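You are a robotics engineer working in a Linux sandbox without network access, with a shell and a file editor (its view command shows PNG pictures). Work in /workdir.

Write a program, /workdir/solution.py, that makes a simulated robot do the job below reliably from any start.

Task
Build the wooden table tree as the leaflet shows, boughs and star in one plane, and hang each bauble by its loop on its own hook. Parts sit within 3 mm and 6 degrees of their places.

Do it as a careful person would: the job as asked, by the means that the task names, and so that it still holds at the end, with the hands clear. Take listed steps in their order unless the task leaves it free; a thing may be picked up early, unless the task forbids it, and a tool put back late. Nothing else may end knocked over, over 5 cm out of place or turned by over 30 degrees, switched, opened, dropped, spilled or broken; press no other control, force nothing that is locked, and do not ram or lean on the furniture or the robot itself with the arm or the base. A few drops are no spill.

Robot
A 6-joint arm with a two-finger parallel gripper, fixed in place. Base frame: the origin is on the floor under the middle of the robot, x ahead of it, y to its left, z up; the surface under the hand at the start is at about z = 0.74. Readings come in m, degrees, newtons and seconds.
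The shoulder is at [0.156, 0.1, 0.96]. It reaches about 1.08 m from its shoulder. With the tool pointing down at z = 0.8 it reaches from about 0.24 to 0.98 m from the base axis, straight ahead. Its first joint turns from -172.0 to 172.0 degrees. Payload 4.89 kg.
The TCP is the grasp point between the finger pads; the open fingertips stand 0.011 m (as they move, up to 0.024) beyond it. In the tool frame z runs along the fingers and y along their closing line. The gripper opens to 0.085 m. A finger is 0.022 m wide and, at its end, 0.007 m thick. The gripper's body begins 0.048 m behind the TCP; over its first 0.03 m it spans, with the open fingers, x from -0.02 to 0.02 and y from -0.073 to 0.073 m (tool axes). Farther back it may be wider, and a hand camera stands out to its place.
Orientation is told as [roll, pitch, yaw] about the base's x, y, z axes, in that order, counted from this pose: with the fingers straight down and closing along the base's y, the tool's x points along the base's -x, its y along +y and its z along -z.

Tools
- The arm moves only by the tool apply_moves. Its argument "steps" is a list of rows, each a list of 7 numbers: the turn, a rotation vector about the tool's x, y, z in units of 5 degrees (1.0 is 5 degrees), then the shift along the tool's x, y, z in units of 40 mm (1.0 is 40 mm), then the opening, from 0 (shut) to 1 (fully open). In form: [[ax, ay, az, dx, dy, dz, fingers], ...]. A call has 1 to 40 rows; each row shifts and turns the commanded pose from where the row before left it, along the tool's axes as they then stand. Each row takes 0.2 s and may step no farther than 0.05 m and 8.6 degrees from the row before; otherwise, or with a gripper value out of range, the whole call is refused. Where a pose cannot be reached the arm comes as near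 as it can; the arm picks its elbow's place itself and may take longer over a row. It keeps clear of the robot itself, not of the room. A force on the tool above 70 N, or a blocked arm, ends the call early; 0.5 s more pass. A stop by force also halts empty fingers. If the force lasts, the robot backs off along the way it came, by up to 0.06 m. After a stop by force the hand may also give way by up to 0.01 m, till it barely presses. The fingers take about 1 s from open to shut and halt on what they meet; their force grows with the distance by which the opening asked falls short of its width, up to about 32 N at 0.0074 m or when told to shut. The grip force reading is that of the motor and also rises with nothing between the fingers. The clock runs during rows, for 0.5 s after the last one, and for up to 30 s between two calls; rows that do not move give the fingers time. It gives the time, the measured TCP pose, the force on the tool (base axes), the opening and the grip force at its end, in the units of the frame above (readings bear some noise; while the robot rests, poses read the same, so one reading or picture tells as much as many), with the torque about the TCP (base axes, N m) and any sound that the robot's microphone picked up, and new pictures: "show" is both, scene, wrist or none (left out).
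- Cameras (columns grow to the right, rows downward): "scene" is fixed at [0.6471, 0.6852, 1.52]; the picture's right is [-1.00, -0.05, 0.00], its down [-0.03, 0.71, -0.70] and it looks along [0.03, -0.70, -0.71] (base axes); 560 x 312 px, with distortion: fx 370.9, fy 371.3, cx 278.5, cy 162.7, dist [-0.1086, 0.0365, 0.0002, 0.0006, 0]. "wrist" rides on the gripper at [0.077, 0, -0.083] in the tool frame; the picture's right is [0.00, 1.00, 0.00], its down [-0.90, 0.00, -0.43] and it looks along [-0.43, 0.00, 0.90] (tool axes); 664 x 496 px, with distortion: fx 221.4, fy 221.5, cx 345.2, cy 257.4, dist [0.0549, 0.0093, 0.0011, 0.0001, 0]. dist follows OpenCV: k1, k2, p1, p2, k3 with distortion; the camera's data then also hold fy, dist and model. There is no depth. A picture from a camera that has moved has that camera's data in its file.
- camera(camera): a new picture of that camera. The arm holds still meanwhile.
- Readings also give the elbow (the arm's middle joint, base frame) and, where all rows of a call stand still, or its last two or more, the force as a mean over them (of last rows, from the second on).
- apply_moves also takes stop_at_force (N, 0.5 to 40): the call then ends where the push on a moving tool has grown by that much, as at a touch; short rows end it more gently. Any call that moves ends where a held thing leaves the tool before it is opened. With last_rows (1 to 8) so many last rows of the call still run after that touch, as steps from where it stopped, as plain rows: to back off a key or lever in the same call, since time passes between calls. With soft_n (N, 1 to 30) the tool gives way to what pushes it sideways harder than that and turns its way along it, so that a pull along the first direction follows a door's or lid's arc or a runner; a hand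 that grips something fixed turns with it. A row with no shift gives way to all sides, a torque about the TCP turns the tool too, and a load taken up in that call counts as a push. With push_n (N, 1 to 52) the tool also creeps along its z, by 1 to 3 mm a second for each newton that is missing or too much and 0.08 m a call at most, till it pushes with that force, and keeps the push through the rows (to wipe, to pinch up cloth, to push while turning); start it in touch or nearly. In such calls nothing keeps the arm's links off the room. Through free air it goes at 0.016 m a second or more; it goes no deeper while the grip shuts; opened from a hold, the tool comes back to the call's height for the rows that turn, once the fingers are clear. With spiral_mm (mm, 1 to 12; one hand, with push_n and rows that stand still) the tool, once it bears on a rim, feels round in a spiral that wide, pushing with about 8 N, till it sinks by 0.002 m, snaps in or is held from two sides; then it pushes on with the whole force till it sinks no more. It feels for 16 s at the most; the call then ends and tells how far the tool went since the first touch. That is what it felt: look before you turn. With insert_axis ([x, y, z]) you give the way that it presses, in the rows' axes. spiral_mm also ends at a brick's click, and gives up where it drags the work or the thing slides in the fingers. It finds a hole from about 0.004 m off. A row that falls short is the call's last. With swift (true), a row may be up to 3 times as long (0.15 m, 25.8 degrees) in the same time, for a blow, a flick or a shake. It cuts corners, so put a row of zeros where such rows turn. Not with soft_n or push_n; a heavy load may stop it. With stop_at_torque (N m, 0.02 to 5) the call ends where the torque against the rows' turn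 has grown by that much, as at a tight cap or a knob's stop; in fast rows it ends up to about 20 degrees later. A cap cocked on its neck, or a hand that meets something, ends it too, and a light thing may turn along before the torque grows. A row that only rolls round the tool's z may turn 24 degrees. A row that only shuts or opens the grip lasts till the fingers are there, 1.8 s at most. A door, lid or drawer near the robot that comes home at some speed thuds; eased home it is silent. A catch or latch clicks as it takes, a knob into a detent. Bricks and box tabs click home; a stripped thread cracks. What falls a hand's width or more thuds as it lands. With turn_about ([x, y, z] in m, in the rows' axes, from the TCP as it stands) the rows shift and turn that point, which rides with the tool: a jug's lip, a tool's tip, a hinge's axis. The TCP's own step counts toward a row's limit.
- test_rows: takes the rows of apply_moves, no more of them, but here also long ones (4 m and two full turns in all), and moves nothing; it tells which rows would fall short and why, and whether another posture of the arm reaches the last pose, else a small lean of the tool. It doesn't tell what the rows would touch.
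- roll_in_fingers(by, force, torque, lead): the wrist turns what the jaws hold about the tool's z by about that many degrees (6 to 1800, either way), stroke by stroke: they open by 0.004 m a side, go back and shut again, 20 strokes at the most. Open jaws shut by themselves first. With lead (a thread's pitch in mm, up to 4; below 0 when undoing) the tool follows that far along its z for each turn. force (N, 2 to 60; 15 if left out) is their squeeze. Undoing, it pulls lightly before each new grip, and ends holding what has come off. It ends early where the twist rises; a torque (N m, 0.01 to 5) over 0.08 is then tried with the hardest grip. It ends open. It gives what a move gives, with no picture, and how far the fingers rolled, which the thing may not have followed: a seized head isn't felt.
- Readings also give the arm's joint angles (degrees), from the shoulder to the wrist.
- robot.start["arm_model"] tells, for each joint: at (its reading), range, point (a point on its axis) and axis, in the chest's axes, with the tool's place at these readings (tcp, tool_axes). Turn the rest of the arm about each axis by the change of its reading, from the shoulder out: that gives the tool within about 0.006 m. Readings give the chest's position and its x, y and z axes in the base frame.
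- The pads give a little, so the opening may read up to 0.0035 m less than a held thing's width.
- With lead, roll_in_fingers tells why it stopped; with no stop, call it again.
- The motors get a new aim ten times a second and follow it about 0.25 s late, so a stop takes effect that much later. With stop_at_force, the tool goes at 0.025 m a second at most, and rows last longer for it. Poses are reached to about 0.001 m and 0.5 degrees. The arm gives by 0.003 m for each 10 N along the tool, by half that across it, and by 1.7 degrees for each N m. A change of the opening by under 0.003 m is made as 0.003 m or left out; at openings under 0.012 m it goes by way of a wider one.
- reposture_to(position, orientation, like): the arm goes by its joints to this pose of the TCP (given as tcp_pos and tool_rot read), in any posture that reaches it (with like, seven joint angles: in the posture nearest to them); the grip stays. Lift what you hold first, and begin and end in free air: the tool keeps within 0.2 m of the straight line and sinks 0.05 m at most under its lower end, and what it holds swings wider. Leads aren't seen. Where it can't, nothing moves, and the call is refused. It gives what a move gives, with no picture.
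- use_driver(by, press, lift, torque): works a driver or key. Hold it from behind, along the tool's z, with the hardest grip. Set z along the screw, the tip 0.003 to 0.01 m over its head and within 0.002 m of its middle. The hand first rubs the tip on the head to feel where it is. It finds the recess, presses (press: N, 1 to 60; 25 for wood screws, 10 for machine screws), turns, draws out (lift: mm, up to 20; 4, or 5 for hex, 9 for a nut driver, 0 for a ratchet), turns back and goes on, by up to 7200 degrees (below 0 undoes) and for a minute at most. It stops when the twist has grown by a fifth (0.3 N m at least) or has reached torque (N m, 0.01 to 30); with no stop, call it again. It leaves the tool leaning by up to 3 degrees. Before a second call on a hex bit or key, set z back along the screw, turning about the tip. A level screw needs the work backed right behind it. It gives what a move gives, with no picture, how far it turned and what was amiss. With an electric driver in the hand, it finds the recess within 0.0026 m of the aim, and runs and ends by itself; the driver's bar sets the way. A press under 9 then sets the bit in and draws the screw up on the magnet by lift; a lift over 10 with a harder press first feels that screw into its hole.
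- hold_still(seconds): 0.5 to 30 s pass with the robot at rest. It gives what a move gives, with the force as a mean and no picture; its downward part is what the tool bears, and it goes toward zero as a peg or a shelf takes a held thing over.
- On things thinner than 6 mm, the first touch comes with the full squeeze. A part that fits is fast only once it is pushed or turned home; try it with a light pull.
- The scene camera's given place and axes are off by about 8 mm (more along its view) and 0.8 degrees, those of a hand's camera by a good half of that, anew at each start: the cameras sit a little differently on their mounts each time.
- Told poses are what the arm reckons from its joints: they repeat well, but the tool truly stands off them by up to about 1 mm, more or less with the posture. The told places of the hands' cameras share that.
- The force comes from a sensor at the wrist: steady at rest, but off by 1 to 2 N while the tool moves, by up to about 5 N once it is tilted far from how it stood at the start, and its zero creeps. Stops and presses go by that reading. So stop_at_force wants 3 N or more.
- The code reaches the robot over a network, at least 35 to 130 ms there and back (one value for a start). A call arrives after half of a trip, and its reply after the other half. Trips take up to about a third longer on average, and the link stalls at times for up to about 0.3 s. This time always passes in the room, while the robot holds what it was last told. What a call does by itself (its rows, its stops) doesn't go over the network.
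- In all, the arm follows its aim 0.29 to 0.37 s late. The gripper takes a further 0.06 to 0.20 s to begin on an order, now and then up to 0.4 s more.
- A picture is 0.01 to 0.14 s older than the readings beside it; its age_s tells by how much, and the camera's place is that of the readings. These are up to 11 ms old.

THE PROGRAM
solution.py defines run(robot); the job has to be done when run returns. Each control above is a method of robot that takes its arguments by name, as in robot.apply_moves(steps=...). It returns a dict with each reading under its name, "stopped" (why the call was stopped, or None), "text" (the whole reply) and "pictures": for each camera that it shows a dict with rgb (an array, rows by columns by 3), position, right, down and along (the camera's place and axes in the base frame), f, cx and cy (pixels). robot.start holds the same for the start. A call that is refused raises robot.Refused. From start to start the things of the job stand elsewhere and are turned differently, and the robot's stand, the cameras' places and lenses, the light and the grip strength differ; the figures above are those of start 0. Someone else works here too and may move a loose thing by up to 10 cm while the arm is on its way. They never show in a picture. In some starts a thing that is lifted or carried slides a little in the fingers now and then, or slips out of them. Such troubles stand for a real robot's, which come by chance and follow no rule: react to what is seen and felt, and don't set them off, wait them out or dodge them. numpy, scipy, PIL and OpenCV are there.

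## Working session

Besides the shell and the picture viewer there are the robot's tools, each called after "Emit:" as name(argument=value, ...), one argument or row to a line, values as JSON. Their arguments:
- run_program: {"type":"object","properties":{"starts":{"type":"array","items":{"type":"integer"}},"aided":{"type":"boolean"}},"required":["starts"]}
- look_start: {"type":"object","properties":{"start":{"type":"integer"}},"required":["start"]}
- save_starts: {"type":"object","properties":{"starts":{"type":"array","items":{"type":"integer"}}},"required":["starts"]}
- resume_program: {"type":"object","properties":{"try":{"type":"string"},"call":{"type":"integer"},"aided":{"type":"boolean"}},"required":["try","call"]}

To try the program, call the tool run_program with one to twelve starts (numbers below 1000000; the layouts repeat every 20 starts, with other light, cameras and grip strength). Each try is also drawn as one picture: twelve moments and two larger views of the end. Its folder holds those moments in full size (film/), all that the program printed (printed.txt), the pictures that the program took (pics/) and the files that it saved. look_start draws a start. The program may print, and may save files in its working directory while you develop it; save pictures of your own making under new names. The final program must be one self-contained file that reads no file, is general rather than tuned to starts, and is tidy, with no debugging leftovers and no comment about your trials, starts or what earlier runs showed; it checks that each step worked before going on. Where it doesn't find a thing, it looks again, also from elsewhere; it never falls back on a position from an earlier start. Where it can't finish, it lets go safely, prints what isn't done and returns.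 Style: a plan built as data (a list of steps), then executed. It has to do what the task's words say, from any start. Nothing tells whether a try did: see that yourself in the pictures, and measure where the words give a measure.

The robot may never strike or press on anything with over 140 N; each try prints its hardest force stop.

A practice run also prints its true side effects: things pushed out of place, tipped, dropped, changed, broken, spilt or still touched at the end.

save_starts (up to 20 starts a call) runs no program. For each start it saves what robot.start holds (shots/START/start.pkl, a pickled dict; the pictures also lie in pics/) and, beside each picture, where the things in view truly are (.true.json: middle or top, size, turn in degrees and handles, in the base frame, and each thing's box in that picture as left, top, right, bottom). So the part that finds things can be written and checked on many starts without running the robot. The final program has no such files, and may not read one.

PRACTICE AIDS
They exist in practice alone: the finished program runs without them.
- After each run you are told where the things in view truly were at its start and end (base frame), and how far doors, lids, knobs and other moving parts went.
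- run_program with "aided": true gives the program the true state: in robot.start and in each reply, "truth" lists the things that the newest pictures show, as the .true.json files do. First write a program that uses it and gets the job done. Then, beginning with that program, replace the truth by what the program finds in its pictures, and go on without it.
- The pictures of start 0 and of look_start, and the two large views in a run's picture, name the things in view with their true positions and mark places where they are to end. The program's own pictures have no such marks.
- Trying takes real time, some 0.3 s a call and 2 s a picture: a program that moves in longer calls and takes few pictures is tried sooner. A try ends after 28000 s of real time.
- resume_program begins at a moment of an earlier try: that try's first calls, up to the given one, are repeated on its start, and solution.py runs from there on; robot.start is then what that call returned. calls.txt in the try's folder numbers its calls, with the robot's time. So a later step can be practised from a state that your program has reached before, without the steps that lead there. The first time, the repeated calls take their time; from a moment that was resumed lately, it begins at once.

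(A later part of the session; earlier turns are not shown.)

```bash
cd /workdir; ls . src dev runs; cat runs/006_start0/printed.txt | cut -c1-300 | head -80
```

```text
.:
dev
pics
runs
shots
solution.py
src
start0
v

dev:
base.py
cal0.py
e1.py
e2.py
eye0.npy
harness.py
meas0.py
meas1.py
mont.py
t1.py
t2.py
t3.py
t4.py
t5.py
t6.py
t7.py
tools.py
vis0.py
x1.py
x2.py
x3.py
x_common.py
xb.sh

runs:
002_start0
003_start0
004_start0
005_start0
006_start0

src:
a_geometry.py
b_shapes.py
c_vision.py
lying [908.14 205.91 740.  ] yaw -32.19 up [0. 0.] 0.75 [0.09 0.1  0.   0.   0.   0.08]
close [908.02 205.79 740.  ] yaw -32.03 up [0. 0.] 0.89 [0.06 0.11 0.   0.   0.   0.07]
both [908.08 205.82 740.  ] yaw -32.02 up [0. 0.] 0.78 [0.05 0.07 0.   0.   0.   0.05]
#5 t=121.3 at [891.3 217.3 769.3] err [0. 0. 0.] [ 0. -0. -0.] F [0.1, -1.0, 2.1] T [0.14, 0.11, 0.05] gap 0.0241 31.9 None {'mean force': [-0.2, -1.02, 1.62]}
held    [908.14 205.34 790.16] yaw -32.02 up [ 0.08 -0.05]
in hand [908.7  206.36 790.45] yaw -32.07 up [0.32 0.06] 0.85 [0.1  0.41 0.11 0.74 0.11 0.18]
in hand free [908.7  206.44 790.5 ] yaw -32.05 up [ 0.28 -0.03] 0.85 [0.11 0.41 0.11 0.75 0.12 0.18]
trunk [592.61   5.25 746.  ] yaw 9.67 up [ 0.08 -0.05] 0.88 [0.25 0.46 0.21 0.15 0.08 0.73]
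  entry [592.8    5.11 892.  ]
held    [ 538.07   -4.45 1030.93] yaw -79.97 up [-0.17  0.23]
in hand [ 537.74   -4.35 1030.88] yaw -80.01 up [-0.45  0.03] 0.88 [0.1  0.42 0.11 0.78 0.11 0.18]
#13 t=134.6 at [ 589.1   24.8 1047.3] err [-0.06 -0.12  0.41] [-0.32 -0.07 -0.34] F [0.3, 0.3, 0.5] T [0.03, 0.07, 0.01] gap 0.0241 31.2 None {}
#19 t=145.8 at [588.9  25.1 924.9] err [-0.09  0.07  0.01] [0.27 0.03 0.16] F [0.1, 0.0, 0.8] T [0.1, 0.03, 0.02] gap 0.0241 32.0 None {}
trunk [592.41   6.01 745.94] yaw 9.66 up [0.09 0.38] 0.9 [1.61 2.42 0.22 0.76 0.54 1.  ]
#21 t=152.7 at [589.5  24.6 857.1] err [ 0.6  -0.5   2.21] [-0.23  0.03 -0.39] F [-0.3, 0.2, 1.8] T [0.07, 0.02, 0.03] gap 0.0241 31.8 stopped in row 24: the force on the tool changed by as much as was asked; the commanded pose now lies on the row's line, as far along as the tool got {'stopped in ro
rel [ 0.33 -0.71 82.29]
#22 t=154.0 at [589.5  24.6 857.1] err [0. 0. 0.] [-0.  0.  0.] F [0.0, 0.3, 1.2] T [0.04, 0.05, 0.01] gap 0.0241 31.5 None {'mean force': [-0.12, 0.4, 1.51]}
#23 t=155.5 at [588.6  24.4 856.9] err [0. 0. 0.] [-0.  0.  0.] F [0.0, 0.4, 1.1] T [0.01, 0.02, 0.02] gap 0.0445 0.1 None {'mean force': [-0.05, 0.43, 1.25]}
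left at [593.17   4.53 828.29] yaw -80.72 up [0.11 0.18]
placed [592.41   5.74 828.21] yaw -80.63 up [ 0.2  -0.76] 0.87 [0.5  0.4  0.35 0.75 0.43 0.16]
lying [799.01 151.17 740.  ] yaw -26.43 up [0. 0.] 0.88 [0.11 0.11 0.   0.   0.   0.14]
#29 t=165.4 at [784.7 162.9 836. ] err [ 5.39  1.93 67.  ] [ 0.31 -1.61  0.51] F [-0.7, -1.0, 1.3] T [0.13, -0.01, 0.06] gap 0.0445 0.1 stopped in row 3: the arm was blocked (forearm on something outside); the commanded pose is now the measured one {'the forearm leant on something, up to 71 N': '', 
close [799.16 151.4  740.  ] yaw -26.37 up [0. 0.] 0.85 [0.12 0.11 0.   0.   0.   0.13]
both [799.08 151.28 740.  ] yaw -26.42 up [0. 0.] 0.86 [0.08 0.08 0.   0.   0.   0.09]
#31 t=168.5 at [784.7 163.  837.5] err [0. 0. 0.] [-0. -0.  0.] F [0.1, -0.8, 1.0] T [0.11, 0.08, 0.04] gap 0.0 25.4 None {'mean force': [-0.12, -0.75, 1.0], 'the forearm leant on something, up to 20 N': '', 'hardest press of base, trunk or arm so far': '68 N', 'stops so far': 1}
held    [797.29 150.58 787.48] yaw -26.40 up [0.17 0.12]
in hand [797.1  150.2  787.47] yaw -26.21 up [-0.09 -0.38] 0.28 [0.28 0.73 0.28 1.21 0.29 0.45]
in hand free [798.68 149.5  788.07] yaw -26.15 up [ 0.03 -0.42] 0.35 [1.22 0.82 0.99 1.32 1.32 0.51]
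trunk [592.56   5.77 746.04] yaw 9.59 up [ 0.02 -0.15] 0.81 [0.53 0.94 0.27 0.28 0.16 0.9 ]
  entry [592.62   5.22 956.04]
held    [ 539.66   -5.07 1030.94] yaw -80.04 up [0.06 0.02]
in hand [ 539.89   -5.04 1030.94] yaw -79.23 up [0.7  0.13] 0.25 [0.26 0.52 0.26 1.08 0.28 0.36]
#42 t=184.8 at [ 595.5   22.5 1115.4] err [-0.12 -0.51  0.14] [-0.2  -0.41 -0.2 ] F [0.2, -0.1, 1.0] T [0.06, 0.05, 0.01] gap 0.0 25.9 None {'hardest press of base, trunk or arm so far': '68 N', 'stops so far': 1}
#48 t=193.5 at [ 595.5   23.3 1057.8] err [-0.1   0.14  0.54] [0.14 0.01 0.12] F [0.0, 0.2, 1.1] T [0.02, 0.02, 0.01] gap 0.0 25.5 None {'hardest press of base, trunk or arm so far': '68 N', 'stops so far': 1}
trunk [592.71   5.47 746.06] yaw 9.61 up [ 0.05 -0.36] 0.7 [2.34 2.42 0.3  0.61 0.59 0.98]
#50 t=197.6 at [ 596.    23.1 1031. ] err [ 0.42 -0.25 43.74] [0.14 0.01 0.12] F [-0.1, 0.4, 2.0] T [0.03, 0.01, 0.03] gap 0.0 25.4 stopped in row 12: the force on the tool changed by as much as was asked; the commanded pose now lies on the row's line, as far along as the tool got {'hardest press of
rel [  0.44   0.02 187.7 ]
#51 t=198.7 at [ 596.1   23.1 1031. ] err [ 0.1  0.  44.7] [ 0.  0. -0.] F [0.1, 0.2, 2.1] T [0.06, 0.04, 0.02] gap 0.0 25.4 stopped in row 3: the force on the tool changed by as much as was asked; the commanded pose now lies on the row's line, as far along as the tool got {'hardest press of base, t
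rel [  0.54   0.   187.7 ]
#52 t=199.9 at [ 596.2   23.  1031. ] err [0. 0. 0.] [ 0.  0. -0.] F [0.2, 0.1, 1.4] T [0.06, 0.06, 0.01] gap 0.0 25.1 None {'mean force': [0.15, 0.14, 1.79], 'hardest press of base, trunk or arm so far': '68 N', 'stops so far': 1}
#53 t=201.6 at [ 596.1   23.  1031.1] err [0. 0. 0.] [-0. -0.  0.] F [0.1, 0.0, 1.7] T [0.09, 0.05, 0.01] gap 0.0437 0.0 None {'mean force': [0.24, -0.01, 1.73], 'hardest press of base, trunk or arm so far': '68 N', 'stops so far': 1}
left at [593.24   5.27 933.74] yaw -80.29 up [ 0.03 -0.29]
placed [593.27   4.4  934.41] yaw -78.25 up [-0.05 -1.08] 0.37 [1.06 0.31 1.18 1.16 0.91 0.25]
#58 t=209.4 at [713.  106.3 859.9] err [ 1.34  0.37 30.9 ] [ 0.36  0.19 -0.07] F [-0.1, -0.7, 1.7] T [0.13, 0.05, 0.03] gap 0.0437 0.1 stopped in row 6: the arm was blocked (forearm on something outside); the commanded pose is now the measured one {'the forearm leant on something, up to 30 N': '', '
lying [716.31 101.13 740.  ] yaw -49.11 up [0. 0.] 0.9 [0.14 0.13 0.   0.   0.   0.26]
#59 t=211.3 at [715.7 114.7 867.7] err [ 3.32  9.03 98.7 ] [ 0.45 -0.98  0.19] F [0.0, -0.1, 0.9] T [0.05, 0.05, 0.0] gap 0.0437 0.0 stopped in row 3: the arm was blocked (forearm on something outside); the commanded pose is now the measured one {'the forearm leant on something, up to 68 N': '', 'ha
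close [715.96 101.3  740.  ] yaw -48.98 up [0. 0.] 0.92 [0.17 0.13 0.   0.   0.   0.24]
both [716.21 101.15 740.  ] yaw -49.07 up [0. 0.] 0.95 [0.12 0.09 0.   0.   0.   0.18]
#61 t=214.1 at [715.6 114.8 867.7] err [0. 0. 0.] [-0. -0. -0.] F [-0.2, -0.1, 1.1] T [0.04, 0.03, 0.01] gap 0.0 26.1 None {'mean force': [-0.16, -0.03, 0.98], 'hardest press of base, trunk or arm so far': '68 N', 'stops so far': 3}
held    [716.31 101.35 789.9 ] yaw -49.07 up [-0.  0.]
in hand [716.   101.22 789.86] yaw -48.87 up [-0.05  0.06] 0.36 [0.22 0.85 0.28 1.36 0.27 0.82]
in hand free [716.84 100.21 786.86] yaw -48.95 up [-0.36  0.37] 0.37 [1.   0.9  1.25 1.42 1.41 0.85]
trunk [592.41   5.65 746.06] yaw 9.55 up [ 0.06 -0.23] 0.81 [1.03 1.56 0.29 0.41 0.29 0.97]
  entry [ 592.67    4.59 1012.06]
held    [ 538.78   -4.43 1030.01] yaw -80.43 up [-0.07 -0.14]
in hand [ 539.3    -4.34 1030.02] yaw -79.77 up [ 0.29 -0.08] 0.25 [0.26 0.67 0.28 1.26 0.28 0.84]
#71 t=228.7 at [ 599.6   15.8 1145.2] err [-0.19  0.02 -0.64] [-0.08  0.44  0.01] F [-0.2, 0.0, 0.6] T [0.02, -0.01, 0.04] gap 0.0 25.9 None {'hardest press of base, trunk or arm so far': '68 N', 'stops so far': 3}
trunk [592.41   5.65 746.06] yaw 9.55 up [ 0.06 -0.23] 0.0 [inf inf inf inf inf inf]
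#73 t=234.9 at [ 600.7   16.1 1081.9] err [0.97 0.06 0.06] [-0.11 -0.04 -0.02] F [-0.2, 0.4, 0.9] T [-0.01, 0.01, 0.03] gap 0.0 25.6 None {'hardest press of base, trunk or arm so far': '68 N', 'stops so far': 3}
rel [  1.01  -0.35 208.07]
#74 t=236.2 at [ 600.7   16.1 1082. ] err [0. 0. 0.] [0. 0. 0.] F [-0.2, 0.3, 1.2] T [0.0, 0.01, 0.04] gap 0.0 26.0 None {'mean force': [-0.1, 0.25, 1.05], 'hardest press of base, trunk or arm so far': '68 N', 'stops so far': 3}
#75 t=238.3 at [ 600.7   16.1 1082. ] err [0. 0. 0.] [0. 0. 0.] F [-0.3, 0.4, 1.0] T [-0.01, -0.01, 0.05] gap 0.044 0.1 None {'mean force': [-0.14, 0.24, 1.03], 'hardest press of base, trunk or arm so far': '68 N', 'stops so far': 3}
left at [593.67   4.65 954.23] yaw -80.47 up [ 0.02 -0.12]
placed [592.55   5.63 953.73] yaw -80.17 up [-0.37  0.82] 0.55 [0.88 0.26 1.58 0.6  1.12 0.43]
lying [ 521.1  -253.03  766.  ] yaw -131.91 up [0. 0.] 0.84 [0.26 0.26 0.   0.   0.   1.06]
close [ 520.22 -253.12  766.  ] yaw -135.28 up [0. 0.] 0.73 [0.3  0.18 0.   0.   0.   0.72]
both [ 520.63 -253.29  766.  ] yaw -132.84 up [0. 0.] 0.77 [0.23 0.2  0.   0.   0.   0.76]
#83 t=251.4 at [ 521.  -252.9  817.7] err [0. 0. 0.] [-0.  0. -0.] F [0.9, -0.1, 0.4] T [0.02, 0.08, 0.02] gap 0.014 31.4 None {'mean force': [0.78, -0.12, 0.52], 'hardest press of base, trunk or arm so far': '68 N', 'stops so far': 3}
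held    [ 520.73 -253.3   815.9 ] yaw -132.34 up [ 0. -0.]
in hand [ 520.5  -253.07  815.98] yaw -133.13 up [ 0.1  -0.28] 0.79 [0.25 0.43 0.17 0.42 0.24 0.88]
in hand free [ 520.76 -252.77  815.95] yaw -132.18 up [ 0.08 -0.91] 0.79 [0.49 0.4  0.28 0.59 0.36 1.41]
trunk [592.42   4.78 746.11] yaw 9.40 up [0.08 0.01] 0.82 [0.48 0.95 0.24 0.25 0.13 0.88]
  entry [ 592.8     4.84 1012.11]
held    [ 538.9    -5.75 1030.38] yaw -80.60 up [ 0.04 -0.24]
in hand [ 539.17   -5.66 1030.45] yaw -79.67 up [ 0.43 -0.25] 0.75 [0.27 0.29 0.16 0.28 0.22 0.71]
#90 t=263.2 at [ 592.7    5.7 1068.9] err [-0.15  0.18 -0.73] [-0.25 -0.05  0.05] F [-0.2, -0.2, 1.3] T [0.08, -0.01, 0.05] gap 0.014 31.8 None {'hardest press of base, trunk or arm so far': '68 N', 'stops so far': 3}
trunk [592.37   5.09 746.12] yaw 9.41 up [0.04 0.15] 1.0 [2.24 2.45 0.3  0.59 0.57 1.  ]
#92 t=267.1 at [ 593.     5.3 1041.7] err [ 0.19 -0.21  0.07] [ 0.25 -0.04 -0.01] F [0.9, 0.1, 1.0] T [0.02, 0.14, -0.03] gap 0.014 31.9 None {'hardest press of base, trunk or arm so far': '68 N', 'stops so far': 3}
rel [  0.23  -0.02 244.07]
#93 t=268.4 at [ 593.     5.3 1041.8] err [0. 0. 0.] [-0. -0. -0.] F [0.7, 0.3, 0.7] T [-0.02, 0.11, -0.01] gap 0.014 32.1 None {'mean force': [0.77, 0.25, 0.9], 'hardest press of base, trunk or arm so far': '68 N', 'stops so far': 3}
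```

```bash
cd /workdir; cat src/a_geometry.py src/b_shapes.py src/c_vision.py
```

```text
"""Builds the wooden table tree and hangs its baubles.

Every part is measured with the hand camera just before it is taken, again in the fingers, and once
more after it has been let go. Lengths are in metres and angles in degrees; a pose is a 4 x 4 matrix.
"""
import copy
import itertools
import math

import cv2
import numpy as np
from scipy.optimize import least_squares
from scipy.spatial import ConvexHull, cKDTree
from scipy.spatial.transform import Rotation

MM = 0.001
TABLE = 0.74
X, Y, Z = np.eye(3)


class Trouble(Exception):
    """A step did not work out."""


# ---------------------------------------------------------------- poses

def pose(place=(0, 0, 0), turn=(0, 0, 0)):
    """The pose at a place, turned by a rotation vector."""
    T = np.eye(4)
    T[:3, :3] = cv2.Rodrigues(np.radians(np.array(turn, float)))[0]
    T[:3, 3] = place
    return T


def upright(place, yaw):
    return pose(place, (0, 0, yaw))


def tool_pose(place, yaw, lean=0.0):
    """The hand pointing down and leaning ahead along yaw; its camera is behind, looking that way."""
    return upright(place, yaw) @ pose(turn=(0, 180 - lean, 0))


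def inverse(T):
    return np.linalg.inv(T)


def carry(T, points):
    return np.asarray(points, float) @ T[:3, :3].T + T[:3, 3]


def shifted(T, by):
    T = T.copy()
    T[:3, 3] += by
    return T


def turn_of(T):
    return Rotation.from_matrix(T[:3, :3]).as_rotvec(degrees=True)


def yaw_of(T):
    return math.degrees(math.atan2(T[1, 0], T[0, 0]))


def tilt_of(T):
    return math.degrees(math.acos(np.clip(T[2, 2], -1, 1)))


def heading(yaw):
    return np.array([math.cos(math.radians(yaw)), math.sin(math.radians(yaw)), 0.0])


def wrap(angle, period=360.0):
    return (angle + period / 2) % period - period / 2


def norm(v):
    return np.linalg.norm(v, axis=-1)


def unit(v):
    return v / np.maximum(norm(v), 1e-12)[..., None]


def apart(A, B):
    """Distance and angle between two poses."""
    return norm(A[:3, 3] - B[:3, 3]), norm(turn_of(inverse(A) @ B))


def between(A, B, share):
    T = A @ pose(turn=turn_of(inverse(A) @ B) * share)
    T[:3, 3] = A[:3, 3] + (B[:3, 3] - A[:3, 3]) * share
    return T


# ---------------------------------------------------------------- the parts' shapes
# A part's origin is the middle of its underside (a bauble's: of its ball), z is up, x is lengthwise.

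class Shape:
    """Convex solids that hide what is behind them, and points along the edges and wires one can see."""

    def __init__(self):
        self.solids, self.corners = [], []
        self.points, self.tangents = np.zeros((0, 3)), np.zeros((0, 3))
        self.radii, self.lines = np.zeros(0), np.zeros(0, int)

    def solid(self, corners):
        corners = np.array(corners, float) * MM
        self.corners.append(corners)
        self.solids.append(np.unique(ConvexHull(corners).equations.round(7), axis=0))
        return self

    def marks(self, points, tangents, radius=0.0):
        self.lines = np.r_[self.lines, np.full(len(points), len(self.points))]
        self.points = np.r_[self.points, points * MM]
        self.tangents = np.r_[self.tangents, unit(tangents)]
        self.radii = np.r_[self.radii, np.full(len(points), radius * MM)]
        return self

    def line(self, *corners, radius=0.0, spacing=2.0):
        for a, b in zip(np.array(corners[:-1], float), np.array(corners[1:], float)):
            count = max(2, round(norm(b - a) / spacing))
            shares = (np.arange(count)[:, None] + 1) / (count + 1)
            self.marks(a + shares * (b - a), np.tile(b - a, (count, 1)), radius)
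        return self

    def square(self, width, z, depth=None, spacing=2.0):
        x, y = width / 2, (depth or width) / 2
        return self.line((x, y, z), (-x, y, z), (-x, -y, z), (x, -y, z), (x, y, z), spacing=spacing)

    def box(self, width, depth, low, high, spacing=2.0):
        feet = list(itertools.product((-width / 2, width / 2), (-depth / 2, depth / 2)))
        for x, y in feet:
            self.line((x, y, low), (x, y, high), spacing=spacing)
        self.square(width, high, depth, spacing)
        return self.solid([(x, y, z) for x, y in feet for z in (low, high)])

    def slab(self, outline, pieces, thickness, creases):
        """An outline in x and z, cut from a plank; pieces list the corners of its convex parts."""
        sides = (-thickness / 2, thickness / 2)
        for y in sides:
            self.line(*[(x, y, z) for x, z in outline + outline[:1]])
        for i in creases:
            self.line(*[(outline[i][0], y, outline[i][1]) for y in sides])
        for piece in pieces:
            self.solid([(outline[i][0], y, outline[i][1]) for i in piece for y in sides])
        return self

    def hides(self, points, eye):
        """Which of these points are out of sight from the eye, all in the shape's own frame."""
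        hidden = np.zeros(len(points), bool)
        for planes in self.solids:
            out = points @ planes[:, :3].T + planes[:, 3] + 0.05 * MM
            rate = (eye - points) @ planes[:, :3].T
            cut = -out / np.where(np.abs(rate) < 1e-12, 1e-12, rate)
            enter = np.where(rate < 0, cut, 0).max(1)
            leave = np.where(rate >= 0, cut, 1).min(1)
            hidden |= np.maximum(enter, 0) < np.minimum(leave, 1)
        return hidden


BEVEL = 0.3  # mm by which broken edges make a wooden part look narrower
FOOT_RADIUS, FOOT_HEIGHT, FOOT_FLOOR = 85 * MM, 36 * MM, 6 * MM
TRUNK_STEPS = ((20, 0, 82), (16, 82, 146), (12, 146, 210), (8, 210, 266))  # width, from, to in mm
TRUNK_HEIGHT, HOLDER_HEIGHT, HOLDER_FLOOR = 266 * MM, 30 * MM, 5 * MM
BOUGH_HEIGHT, BOUGH_WIDTH = 34 * MM, 24 * MM
HOOK = ((0, 7.0), (12.5, 4.0), (23.5, 10.0))  # root, dip and tip in mm: out from the bough's end, and up
BOARD_HEIGHT, BALL_RADIUS, BALL_SUNK = 26 * MM, 14 * MM, 4 * MM
LOOP_HEIGHT, LOOP_RADIUS = 24.8 * MM, 7.5 * MM


def circle(radius, count, first=0.0, last=360.0):
    angles = np.radians(np.linspace(first, last, count, endpoint=False))
    return radius * np.c_[np.cos(angles), np.sin(angles)]


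def foot_shape():
    rim = circle(FOOT_RADIUS / MM, 24)
    return Shape().square(20.5, 36.3, spacing=1.5).solid([(x, y, z) for x, y in rim for z in (0, 36)])


def trunk_shape():
    shape = Shape()
    for width, low, high in TRUNK_STEPS:
        shape.box(width - BEVEL, width - BEVEL, low, high, spacing=2.5)
    return shape.square(20 - BEVEL, 0)


def bough_shape(half, hole):
    right = [(half, 0), (half, 11), (0.6 * half, 15.3), (16, 34)]
    outline = right + [(-x, z) for x, z in right[::-1]]
    shape = Shape().slab(outline, [(0, 1, 2, 5, 6, 7), (2, 3, 4, 5)], 24 - BEVEL, (0, 1, 3, 4, 6, 7))
    for side in (-1, 1):
        shape.line(*[(side * (half + out), 0, up) for out, up in HOOK], radius=1.2)
    return shape.square(hole, 34, spacing=1.5)


def star_shape():
    left = [(-7.5, 53.6), (-28.3, 52.4), (-12.4, 39.3), (-17.4, 19.5), (-8, 25.3), (-8, 0)]
    outline = [(0, 72.7)] + left + [(-x, z) for x, z in left[::-1]]
    pieces = [(12, 0, 1), (1, 2, 3), (10, 11, 12), (3, 4, 5), (8, 9, 10), (5, 6, 7, 8), (1, 3, 5, 8, 10, 12)]
    return Shape().slab(outline, pieces, 14, (0, 2, 4, 6, 7, 9, 11))


def bauble_shape():
    """The loop stands in the plane of y and z."""
    loop = circle(LOOP_RADIUS / MM, 30, -55, 245)
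    ball = [(x * math.cos(t), y * math.cos(t), 14 * math.sin(t))
            for x, y in circle(14, 10) for t in np.radians([-80, -50, -17, 17, 50, 80])]
    flat = np.zeros(len(loop))
    return Shape().solid(ball).marks(np.c_[flat, loop] + (0, 0, LOOP_HEIGHT / MM),
                                     np.c_[flat, -loop[:, 1], loop[:, 0]], radius=0.7)


def finger_reach(gap):
    """How far the fingertips stand beyond the TCP at an opening."""
    return (math.sqrt(57.0 ** 2 - (gap / MM / 2 - 5) ** 2) - 32) * MM


def hand_shape(gap):
    """The gripper in the tool frame, a little stouter than it is."""
    shape, pad, tip = Shape(), gap / MM / 2, finger_reach(gap) / MM
    for side in (-1, 1):
        shape.solid([(x, side * y, z) for x in (-12, 12) for y, z in
                     ((pad - 0.5, tip + 1), (pad + 9, tip + 1), (pad + 14, tip - 38), (pad - 0.5, tip - 38))])
        shape.solid([(x, side * y, z) for x in (-20, 20) for y, z in
                     ((pad - 0.5, tip - 38), (pad + 34, tip - 44), (75, -80), (5, -80))])
    shape.solid(list(itertools.product((-21, 21), (-40, 40), (-80, -56))))
    return shape.solid(list(itertools.product((-38, 38), (-45, 45), (-150, -72))))


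FOOT, TRUNK, STAR, BAUBLE = foot_shape(), trunk_shape(), star_shape(), bauble_shape()
HOLDER = Shape().box(80, 80, 0, 30, spacing=4)
BOARD = Shape().box(116, 250, 0, 26, spacing=6)


# ---------------------------------------------------------------- pictures, and fitting shapes to them

GAMMA = 2.2


class View:
    """A picture with its camera; mount is the correction to the camera's told pose."""

    def __init__(self, picture, mount=None, tool=None, gap=None):
        self.image = picture["rgb"].astype(np.float32)
        self.light = (self.image / 255) ** GAMMA
        self.size = np.array(self.image.shape[1::-1])
        u, _, vt = np.linalg.svd(np.array([picture[axis] for axis in ("right", "down", "along")], float).T)
        self.told = pose(picture["position"])
        self.told[:3, :3] = u @ vt
        self.camera = self.told if mount is None else self.told @ mount
        self.focal = np.array([picture["f"], picture.get("fy", picture["f"])], float)
        self.middle = np.array([picture["cx"], picture["cy"]], float)
        self.lens = np.array(picture.get("dist", np.zeros(5)), float)
        self.tool = tool
        self.blockers = [] if tool is None else [(hand_shape(gap), tool)]

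    @property
    def eye(self):
        return self.camera[:3, 3]

    def behind(self, *blockers):
        """This view with more (shape, pose) pairs in the way."""
        view = copy.copy(self)
        view.blockers = self.blockers + list(blockers)
        return view

    def project(self, points):
        q = (np.asarray(points, float) - self.eye) @ self.camera[:3, :3]
        x, y = np.moveaxis(np.clip(q[..., :2] / np.maximum(q[..., 2:], 1e-6), -2, 2), -1, 0)
        k1, k2, p1, p2, k3 = self.lens
        r = x * x + y * y
        gain = 1 + r * (k1 + r * (k2 + r * k3))
        bent = [x * gain + 2 * p1 * x * y + p2 * (r + 2 * x * x), y * gain + p1 * (r + 2 * y * y) + 2 * p2 * x * y]
        return np.stack(bent, -1) * self.focal + self.middle

    def rays(self, pixels):
        matrix = np.array([[self.focal[0], 0, self.middle[0]], [0, self.focal[1], self.middle[1]], [0, 0, 1]])
        flat = cv2.undistortPointsIter(np.asarray(pixels, float).reshape(-1, 1, 2), matrix, self.lens,
                                       None, None, (3, 30, 1e-7)).reshape(-1, 2)
        return unit(np.c_[flat, np.ones(len(flat))] @ self.camera[:3, :3].T)

    def at_height(self, pixels, z):
        rays = self.rays(pixels)
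        return self.eye + rays * ((z - self.eye[2]) / np.minimum(rays[:, 2], -1e-3))[:, None]

    def frames(self, points, border=4):
        pixels = self.project(points)
        ahead = (np.asarray(points) - self.eye) @ self.camera[:3, 2] > 0.01
        return ahead & np.all((pixels >= border) & (pixels <= self.size - 1 - border), -1)

    def sees(self, points):
        seen = self.frames(points)
        for shape, T in self.blockers:
            back = inverse(T)
            seen[seen] = ~shape.hides(carry(back, points[seen]), carry(back, self.eye))
        return seen

    def colours(self, pixels, image=None, how=cv2.INTER_CUBIC):
        """The colours at an array of pixels, rows by columns by 2."""
        grid = np.clip(pixels, -10, 5000).astype(np.float32)
        return cv2.remap(self.image if image is None else image, grid[..., 0], grid[..., 1], how,
                         borderMode=cv2.BORDER_REPLICATE)


def marks_in_sight(view, shape, T):
    """The shape's marks that the view shows clear of each other: indices, pixels, normals and weights."""
    points = carry(T, shape.points)
    index = np.flatnonzero(view.sees(points) & ~shape.hides(shape.points, carry(inverse(T), view.eye)))
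    pixels = view.project(points[index])
    along = view.project(points[index] + shape.tangents[index] @ T[:3, :3].T * MM) - pixels
    normals = unit(along[:, ::-1] * (1, -1))
    keep = norm(along) > 0.15
    if len(index) > 1:
        i, j = cKDTree(pixels).query_pairs(5.0, output_type="ndarray").T
        gap = np.abs(np.sum((pixels[i] - pixels[j]) * normals[i], 1))
        crowded = ((shape.lines[index[i]] != shape.lines[index[j]]) & (gap > 0.6) & (gap < 2.6)
                   & (np.abs(np.sum(normals[i] * normals[j], 1)) > 0.9))
        keep[i[crowded]] = keep[j[crowded]] = False
    return index[keep], pixels[keep], normals[keep], np.minimum(norm(along)[keep], 1.0)


def contrast(view, image, pixels, normals, widths, offsets):
    """At these offsets across each mark: the size of the colour step, or how a wire of that half width stands out."""
    spots = pixels[:, None] + offsets[..., None] * normals[:, None]
    along = normals[:, None, ::-1] * (1, -1)

    def band(across):
        centre = spots + across[:, None, None] * normals[:, None]
        return sum(view.colours(centre + k * along, image) for k in (-1, 0, 1)) / 3

    wire = widths > 0
    half = np.where(wire, widths + 1.3, 0.6)
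    left, right = band(-half), band(half)
    size = norm(right - left)
    if wire.any():
        core = (band(widths * 0.5) + band(-widths * 0.5)) / 2
        size[wire] = np.sqrt(np.maximum(np.sum((core - left) * (core - right), 2), 0))[wire]
    return size


def find_edges(view, pixels, normals, widths, reach):
    """The offset and strength of the likeliest edge near each mark.

    It is placed in linear light, because there the lens's blur does not shift it to the dark side.
    """
    offsets = np.arange(-reach - 0.5, reach + 0.51, 0.5)
    size = contrast(view, view.image, pixels, normals, widths, offsets[None])
    middle = size[:, 1:-1]
    peaks = (middle >= size[:, :-2]) & (middle >= size[:, 2:])
    merit = peaks * np.sqrt(middle) * np.exp(-0.5 * (offsets[1:-1] / reach) ** 2)
    rows, best = np.arange(len(pixels)), merit.argmax(1) + 1
    near = offsets[best, None] + np.arange(-3, 4) * 0.5
    linear = contrast(view, view.light, pixels, normals, widths, near)
    top = linear[:, 1:-1].argmax(1) + 1
    a, b, c = (linear[rows, top + k] for k in (-1, 0, 1))
    fine = np.clip(0.5 * (a - c) / np.minimum(a - 2 * b + c, -1e-9), -1, 1)
    return near[rows, top] + 0.5 * fine, np.where(merit.max(1) > 0, size[rows, best], 0)


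class Fit:
    """A fitted pose, the share of marks that the pictures bear out, and the doubt left in mm and degrees."""

    def __init__(self, T, support=0.0, doubt=None):
        self.pose, self.support = T, support
        self.doubt = np.full(6, np.inf) if doubt is None else doubt


def matches(view, shape, T, reach):
    """Marks of the shape, where the view shows them, the normals there, weights, and whether each is distinct."""
    index, pixels, normals, weights = marks_in_sight(view, shape, T)
    if len(index) == 0:
        return None
    widths = shape.radii[index] * view.focal[0] / norm(carry(T, shape.points[index]) - view.eye)
    offsets, strength = find_edges(view, pixels, normals, widths, reach)
    trust = weights * strength ** 2 / (strength ** 2 + 12.0 ** 2) * np.where(widths > 0, 0.3, 1.0)
    return shape.points[index], pixels + offsets[:, None] * normals, normals, trust, weights, strength > 5


def fit(shape, T, views, slack, reaches=(6, 4, 3, 2, 2), pivot=(0, 0, 0)):
    """Moves a pose till the shape's marks lie on the pictures' edges.

    slack tells how far it may be off: mm along and degrees about the shape's axes through the pivot.
    """
    slack = np.array(slack, float)
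    free = np.flatnonzero(slack)
    there, back = T @ pose(pivot), pose(-np.array(pivot, float))

    def moved(x):
        step = np.zeros(6)
        step[free] = x
        return there @ pose(step[:3] * MM, step[3:]) @ back

    def misses(x):
        now = moved(x)
        return np.concatenate([np.sum((view.project(carry(now, m[0])) - m[1]) * m[2], 1) for view, m in found])

    x = np.zeros(len(free))
    for reach in reaches:
        found = [(view, m) for view in views if (m := matches(view, shape, moved(x), reach))]
        if sum(len(m[0]) for _, m in found) < 8:
            return Fit(T)
        trust, weights, distinct = (np.concatenate([m[k] for _, m in found]) for k in (3, 4, 5))
        miss = misses(x)
        slopes = np.stack([(misses(x + 0.01 * e) - miss) / 0.01 for e in np.eye(len(free))], 1)
        step = np.zeros(len(free))
        for scale in np.geomspace(reach * 0.6, reach * 0.25, 6):
            weight = trust / (1 + ((miss + slopes @ step) / scale) ** 2) ** 2
            stiffness = slopes.T @ (slopes * weight[:, None]) + np.diag(slack[free] ** -2.0)
            step = -np.linalg.solve(stiffness, slopes.T @ (weight * miss) + x / slack[free] ** 2)
        x = x + step
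    doubt = np.zeros(6)
    doubt[free] = np.sqrt(np.diag(np.linalg.inv(stiffness)))
    return Fit(moved(x), np.average(distinct & (np.abs(misses(x)) < 0.8), weights=weights), doubt)
```

```bash
cd /workdir; cat dev/x_common.py dev/x3.py dev/tools.py dev/harness.py dev/xb.sh dev/t6.py
```

```text
np.set_printoptions(precision=2,suppress=True,linewidth=180)
def sp(T): return f"{np.round(T[:3,3]*1000,2)} yaw {yaw_of(T):.2f} up {np.round(np.degrees(T[:2,2]),2)}"
MOUNT=pose(np.array([3.11,-2.02,-8.23])*MM,(-0.48,0.02,-0.04))
class A0:
    def __init__(s,robot):
        s.robot=robot; s.take(robot.start); s.grip=1.0 if s.gap>0.03 else 0.0; s.truth={}
    def take(s,r):
        s.r=r; s.pose=pose(r['tcp_pos']); s.pose[:3,:3]=Rotation.from_euler('xyz',r['tool_rot'],degrees=True).as_matrix()@np.diag([-1.,1,-1]); s.gap=r['finger_gap']
    def rows(s,goals,step,ang):
        out=[];T=s.pose
        for G in goals:
            d,a=apart(T,G); n=max(1,math.ceil(max(d/step,a/ang))); S=T
            for i in range(n):
                N=between(S,G,(i+1)/n); D=inverse(T)@N; out.append([float(v) for v in (*turn_of(D)/5,*D[:3,3]/0.04,s.grip)]); T=N
        return out
    def go(s,*goals,step=0.04,ang=8,wait=0,say=False,**kw):
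        rows=s.rows(goals,step,ang)+[[0,0,0,0,0,0,s.grip]]*wait
        while rows:
            k=dict(kw)
            if len(rows)>40: k.pop('show',None)
            s.take(s.robot.apply_moves(steps=rows[:40],**k)); rows=rows[40:]
            if s.r['stopped']: break
        if say or s.r['stopped']: s.say(goals[-1] if goals else s.pose)
    def say(s,G):
        r=s.r; extra={k:v for k,v in r.items() if k not in 'stopped text time tcp_pos tool_rot contact_force wrist_torque finger_gap finger_force elbow truth pictures'.split() and not k.startswith(('joint','chest'))}
        print(f"#{SPY.n} t={r['time']} at {s.pose[:3,3]*1000} err {(s.pose-G)[:3,3]*1000} {turn_of(s.pose@inverse(G))} F {r['contact_force']} T {r['wrist_torque']} gap {s.gap} {r['finger_force']} {r['stopped']} {extra}")
    def fine(s,G,tol=0.25e-3,tries=5):
        for i in range(tries):
            s.go(G,wait=1)
            if norm((s.pose-G)[:2,3])<tol: break
        s.say(G)
    def look(s,*goals,show='wrist'):
        s.go(*goals,wait=2,show=show); return View(s.r['pictures']['wrist'],MOUNT,s.pose,s.gap)
    def fingers(s,w,wait=2):
        s.grip=w/0.085; s.go(wait=wait,say=True)
    def true(s,name):
        t=[t for t in s.r['truth'] if name in t['name']]
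        return t
def rep(name,f): print(name,sp(f.pose),round(f.support,2),f.doubt); return f.pose
LONG,MEDIUM,SHORT=bough_shape(112,16.8),bough_shape(80,12.8),bough_shape(48,8.8)
def seat_exp(a,sh,P,grasp,seat,entry,T,block,yawto,width):
    G=P@grasp
    a.go(shifted(a.pose,Z*(1.1-a.pose[2,3])),shifted(G,Z*(1.0-G[2,3])))
    a.grip=(width+0.02)/0.085
    v=a.look(shifted(G,0.06*Z)); P=rep('lying',fit(sh,P,[v],(5,5,0,0,0,5))); G=P@grasp
    a.go(G,step=0.02); v2=a.look(); rep('close',fit(sh,P,[v2],(5,5,0,0,0,5))); P=rep('both',fit(sh,P,[v,v2],(5,5,0,0,0,5)))
    held=inverse(a.pose)@P; a.fingers(0); a.go(shifted(a.pose,0.05*Z),step=0.01); v=a.look()
    print('held   ',sp(a.pose@held)); Q=rep('in hand',fit(sh,a.pose@held,[v],(.3,2,.3,2,.3,2))); rep('in hand free',fit(sh,a.pose@held,[v],(3,3,3,2,2,2))); held=inverse(a.pose)@Q
    def at(z): return T@pose((0,0,z),(0,0,yawto))@inverse(held)
    a.go(shifted(a.pose,Z*(at(0.285)[2,3]-a.pose[2,3])))
    vs=[]
    for s in (0.055,-0.055):
        v=a.look(at(0.285)@pose((0,s,0))); vs.append(v.behind((sh,a.pose@held),*block))
    T=rep('trunk',fit(TRUNK,T,vs,(3,3,0.3,1,1,1),pivot=(0,0,0.03))); print('  entry',carry(T,(0,0,entry))*1000)
    print('held   ',sp(a.pose@held)); rep('in hand',fit(sh,a.pose@held,[vs[-1].behind() if 0 else v],(.3,2,.3,2,.3,2)))
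    a.go(at(0.272),wait=1); a.fine(at(0.272))
    if entry<0.26: a.go(at(entry+0.004),step=0.005,stop_at_force=4); a.fine(at(entry+0.004))
    v=a.look(); rep('trunk',fit(TRUNK,T,[v.behind((sh,a.pose@held),*block)],(3,3,0.3,1,1,1),pivot=(0,0,0.03)))
    a.go(at(seat-0.002),step=0.003,stop_at_force=4,say=True); z=(inverse(T)@a.pose@held)[:3,3]; print('rel',z*1000)
    if z[2]>entry-0.003:
        a.go(wait=3,push_n=8,spiral_mm=2,insert_axis=[float(x) for x in a.pose[:3,:3].T@-T[:3,2]],say=True); print('rel',(inverse(T)@a.pose@held)[:3,3]*1000)
    if z[2]>seat+0.001:
        a.go(shifted(a.pose,-Z*((inverse(T)@a.pose@held)[2,3]-seat+0.003)),step=0.003,stop_at_force=4,say=True); print('rel',(inverse(T)@a.pose@held)[:3,3]*1000)
    a.go(wait=3,say=True)
    P=a.pose@held; a.fingers(width+0.02)
    a.go(a.pose@pose((0,0,-0.06)),step=0.015); v=a.look().behind((TRUNK,T))
    print('left at',sp(P)); P=rep('placed',fit(sh,P,[v],(2,2,2,2,2,3)))
    a.go(a.pose@pose((0,0,-0.06)))
    return T,P
def run(robot):
    a=A0(robot)
    F=upright((0.593,0.004,0.74),10); T=upright((0.5925,0.0048,0.746),10); block=[(FOOT,F)]
    for sh,P,t,off,seat,entry in ((LONG,upright((0.9075,0.206,TABLE),-32),30,0.02,0.082,0.146),(MEDIUM,upright((0.798,0.152,TABLE),-26),25,0.022,0.146,0.210),(SHORT,upright((0.7156,0.1014,TABLE),-49),20,0.006,0.210,0.266)):
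        T,P=seat_exp(a,sh,P,tool_pose((-off,0,0.029),0,t),seat,entry,T,block,-90,0.024); block.append((sh,P))
    T,P=seat_exp(a,STAR,upright((0.521,-0.2526,0.766),-133),tool_pose((0,0,0.052),0,25),0.246,0.266,T,block,-90,0.014)
    a.look(show='both')
import sys,pickle,glob,os,json
sys.path.insert(0,'/workdir/dev')
for f in sorted(glob.glob('/workdir/src/*.py')): exec(compile(open(f).read(),f,'exec'),globals())
np.set_printoptions(precision=2,suppress=True,linewidth=180)
def tool_of(r):
    T=pose(r['tcp_pos']); T[:3,:3]=Rotation.from_euler('xyz',r['tool_rot'],degrees=True).as_matrix()@np.diag([-1.,1,-1]); return T
def loadviews(run,mount):
    return [View(r['pictures']['wrist'],mount,tool_of(r),r['finger_gap']) for r in pickle.load(open(f'/workdir/runs/{run}/log.pkl','rb')) if isinstance(r,dict) and r.get('pictures') and 'wrist' in r['pictures']]
def draw(view,items,sc=3,crop=True,pad=25,size=None,hand=False):
    im=np.ascontiguousarray(view.image.astype(np.uint8)[...,::-1]); im=(255*(im/255.)**0.8).astype(np.uint8)
    im=cv2.resize(im,None,fx=sc,fy=sc,interpolation=cv2.INTER_CUBIC); allp=[]
    for shape,T in items:
        idx,px,n,w=marks_in_sight(view,shape,T); allp.append(px)
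        for p in px: cv2.circle(im,tuple(np.round(((p+.5)*sc-.5)*16).astype(int)),16,(255,0,255),-1,cv2.LINE_AA,4)
    if hand:
        s,T=view.blockers[0]
        for c in s.corners:
            P=carry(T,c); P=np.concatenate([a+(b-a)*np.linspace(0,1,12)[:,None] for a in P for b in P]); P=P[(P-view.eye)@view.camera[:3,2]>0.01]
            cv2.polylines(im,[cv2.convexHull((view.project(P)*sc).astype(np.int32))],True,(0,255,255),1)
    if crop and allp and len(np.concatenate(allp)):
        p=np.concatenate(allp); c=(p.min(0)+p.max(0))/2; h=(p.max(0)-p.min(0)).max()/2+pad
        im=cv2.getRectSubPix(im,(int(2*h*sc),int(2*h*sc)),tuple(float(x) for x in c*sc))
    if size: im=cv2.resize(im,(size,int(size*im.shape[0]/im.shape[1])),interpolation=cv2.INTER_AREA)
    return im
def sheet(ims,cols,out='/workdir/v/a.png'):
    H=max(i.shape[0] for i in ims);W=max(i.shape[1] for i in ims)
    ims=[cv2.copyMakeBorder(i,0,H-i.shape[0],0,W-i.shape[1],0) for i in ims]
    while len(ims)%cols: ims.append(ims[0]*0)
    cv2.imwrite(out,np.vstack([np.hstack(ims[i:i+cols]) for i in range(0,len(ims),cols)]))
def sp(T): return f"{np.round(T[:3,3]*1000,2)} yaw {yaw_of(T):.2f} up {np.round(np.degrees(T[:2,2]),2)}"

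import pickle as _pickle
class _Spy:
    def __init__(s,robot): s._r=robot; s.log=[dict(robot.start,call='start')]; s.start=robot.start; s.Refused=robot.Refused; s.n=0
    def __getattr__(s,name):
        f=getattr(s._r,name)
        def call(**kw):
            r=f(**kw); s.n+=1
            s.log.append(dict(r,call=name,n=s.n,args={k:v for k,v in kw.items()})); return r
        return call
_run=run
def run(robot):
    spy=_Spy(robot); globals()['SPY']=spy
    try: _run(spy)
    finally: _pickle.dump(spy.log,open('log.pkl','wb'))
#!/bin/bash
cd /workdir; cat src/a_*.py src/b_*.py src/c_*.py dev/x_common.py dev/$1 dev/harness.py > solution.py
exec(open('dev/tools.py').read())
mount=pose(np.array([3.19,-2.23,-8.23])*MM,(-0.5,-0.08,0))
V=loadviews('003_start0',mount); W=loadviews('002_start0',mount); U=loadviews('004_start0',mount)
A=W[:4]+W[10:16]+V+U[:7]
sift=cv2.SIFT_create(contrastThreshold=0.02,enable_precise_upscale=True); K=[]
for v in A:
    g=cv2.cvtColor(v.image.astype(np.uint8),cv2.COLOR_RGB2GRAY); k,d=sift.detectAndCompute(g,None); p=np.array([x.pt for x in k]); sz=np.array([x.size for x in k])
    ok=(sz<9)&v.sees(v.eye+v.rays(p)*0.5); K.append((p[ok],d[ok]))
M=[]
bf=cv2.BFMatcher()
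for i,j in itertools.combinations(range(len(A)),2):
    b=A[j].eye-A[i].eye
    if norm(b)<0.03 or len(K[i][0])<3 or len(K[j][0])<3: continue
    m=[a for a,c in bf.knnMatch(K[i][1],K[j][1],k=2) if a.distance<0.65*c.distance]
    if len(m)<12: continue
    p=K[i][0][[a.queryIdx for a in m]]; q=K[j][0][[a.trainIdx for a in m]]
    r1,r2=A[i].rays(p),A[j].rays(q); e=np.sum(unit(np.cross(b,r1))*r2,1)*221
    ok=np.abs(e)<8
    if ok.sum()>=12: M.append((i,j,p[ok],q[ok]))
print(len(M),sum(len(m[2]) for m in M))
def res(x,per=False):
    Mo=pose(x[:3]*MM,x[3:6]); out=[]
    for v in A:
        v.camera=v.told@Mo; v.focal=np.array([221.4,221.5])*(1+x[6]/100+np.array([0,x[7]/100])); v.middle=np.array([345.2,257.4])+x[8:10]; v.lens=np.array([0.0549,0.0093,0.0011,0.0001,0])+np.r_[x[10:14],0]/100
    for i,j,p,q in M:
        b=unit(A[j].eye-A[i].eye); r1,r2=A[i].rays(p),A[j].rays(q); c1,c2=np.cross(b,r1),np.cross(b,r2)
        out.append(np.sum(c1*r2,1)*221/np.sqrt(norm(c1)**2+norm(c2)**2))
    return out if per else np.concatenate(out)
for name,fr in (('none',[]),('f',[6]),('f,c',[6,8,9]),('f,k1',[6,10]),('all',list(range(6,14)))):
    x=np.r_[3.19,-2.23,-8.23,-.5,-.08,0,np.zeros(8)]; free=list(range(6))+fr
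    def f(y): z=x.copy(); z[free]=y; return res(z)
    r=least_squares(f,x[free],loss='cauchy',f_scale=0.4); x[free]=r.x
    print(name,round(r.cost,1),np.median(np.abs(r.fun)).round(3),x[:6],x[6:])
    if name=='none': print([(m[0],m[1],len(o),np.median(o).round(2).item(),np.median(np.abs(o-np.median(o))).round(2).item()) for m,o in zip(M,res(x,True)) if len(o)>45])
```

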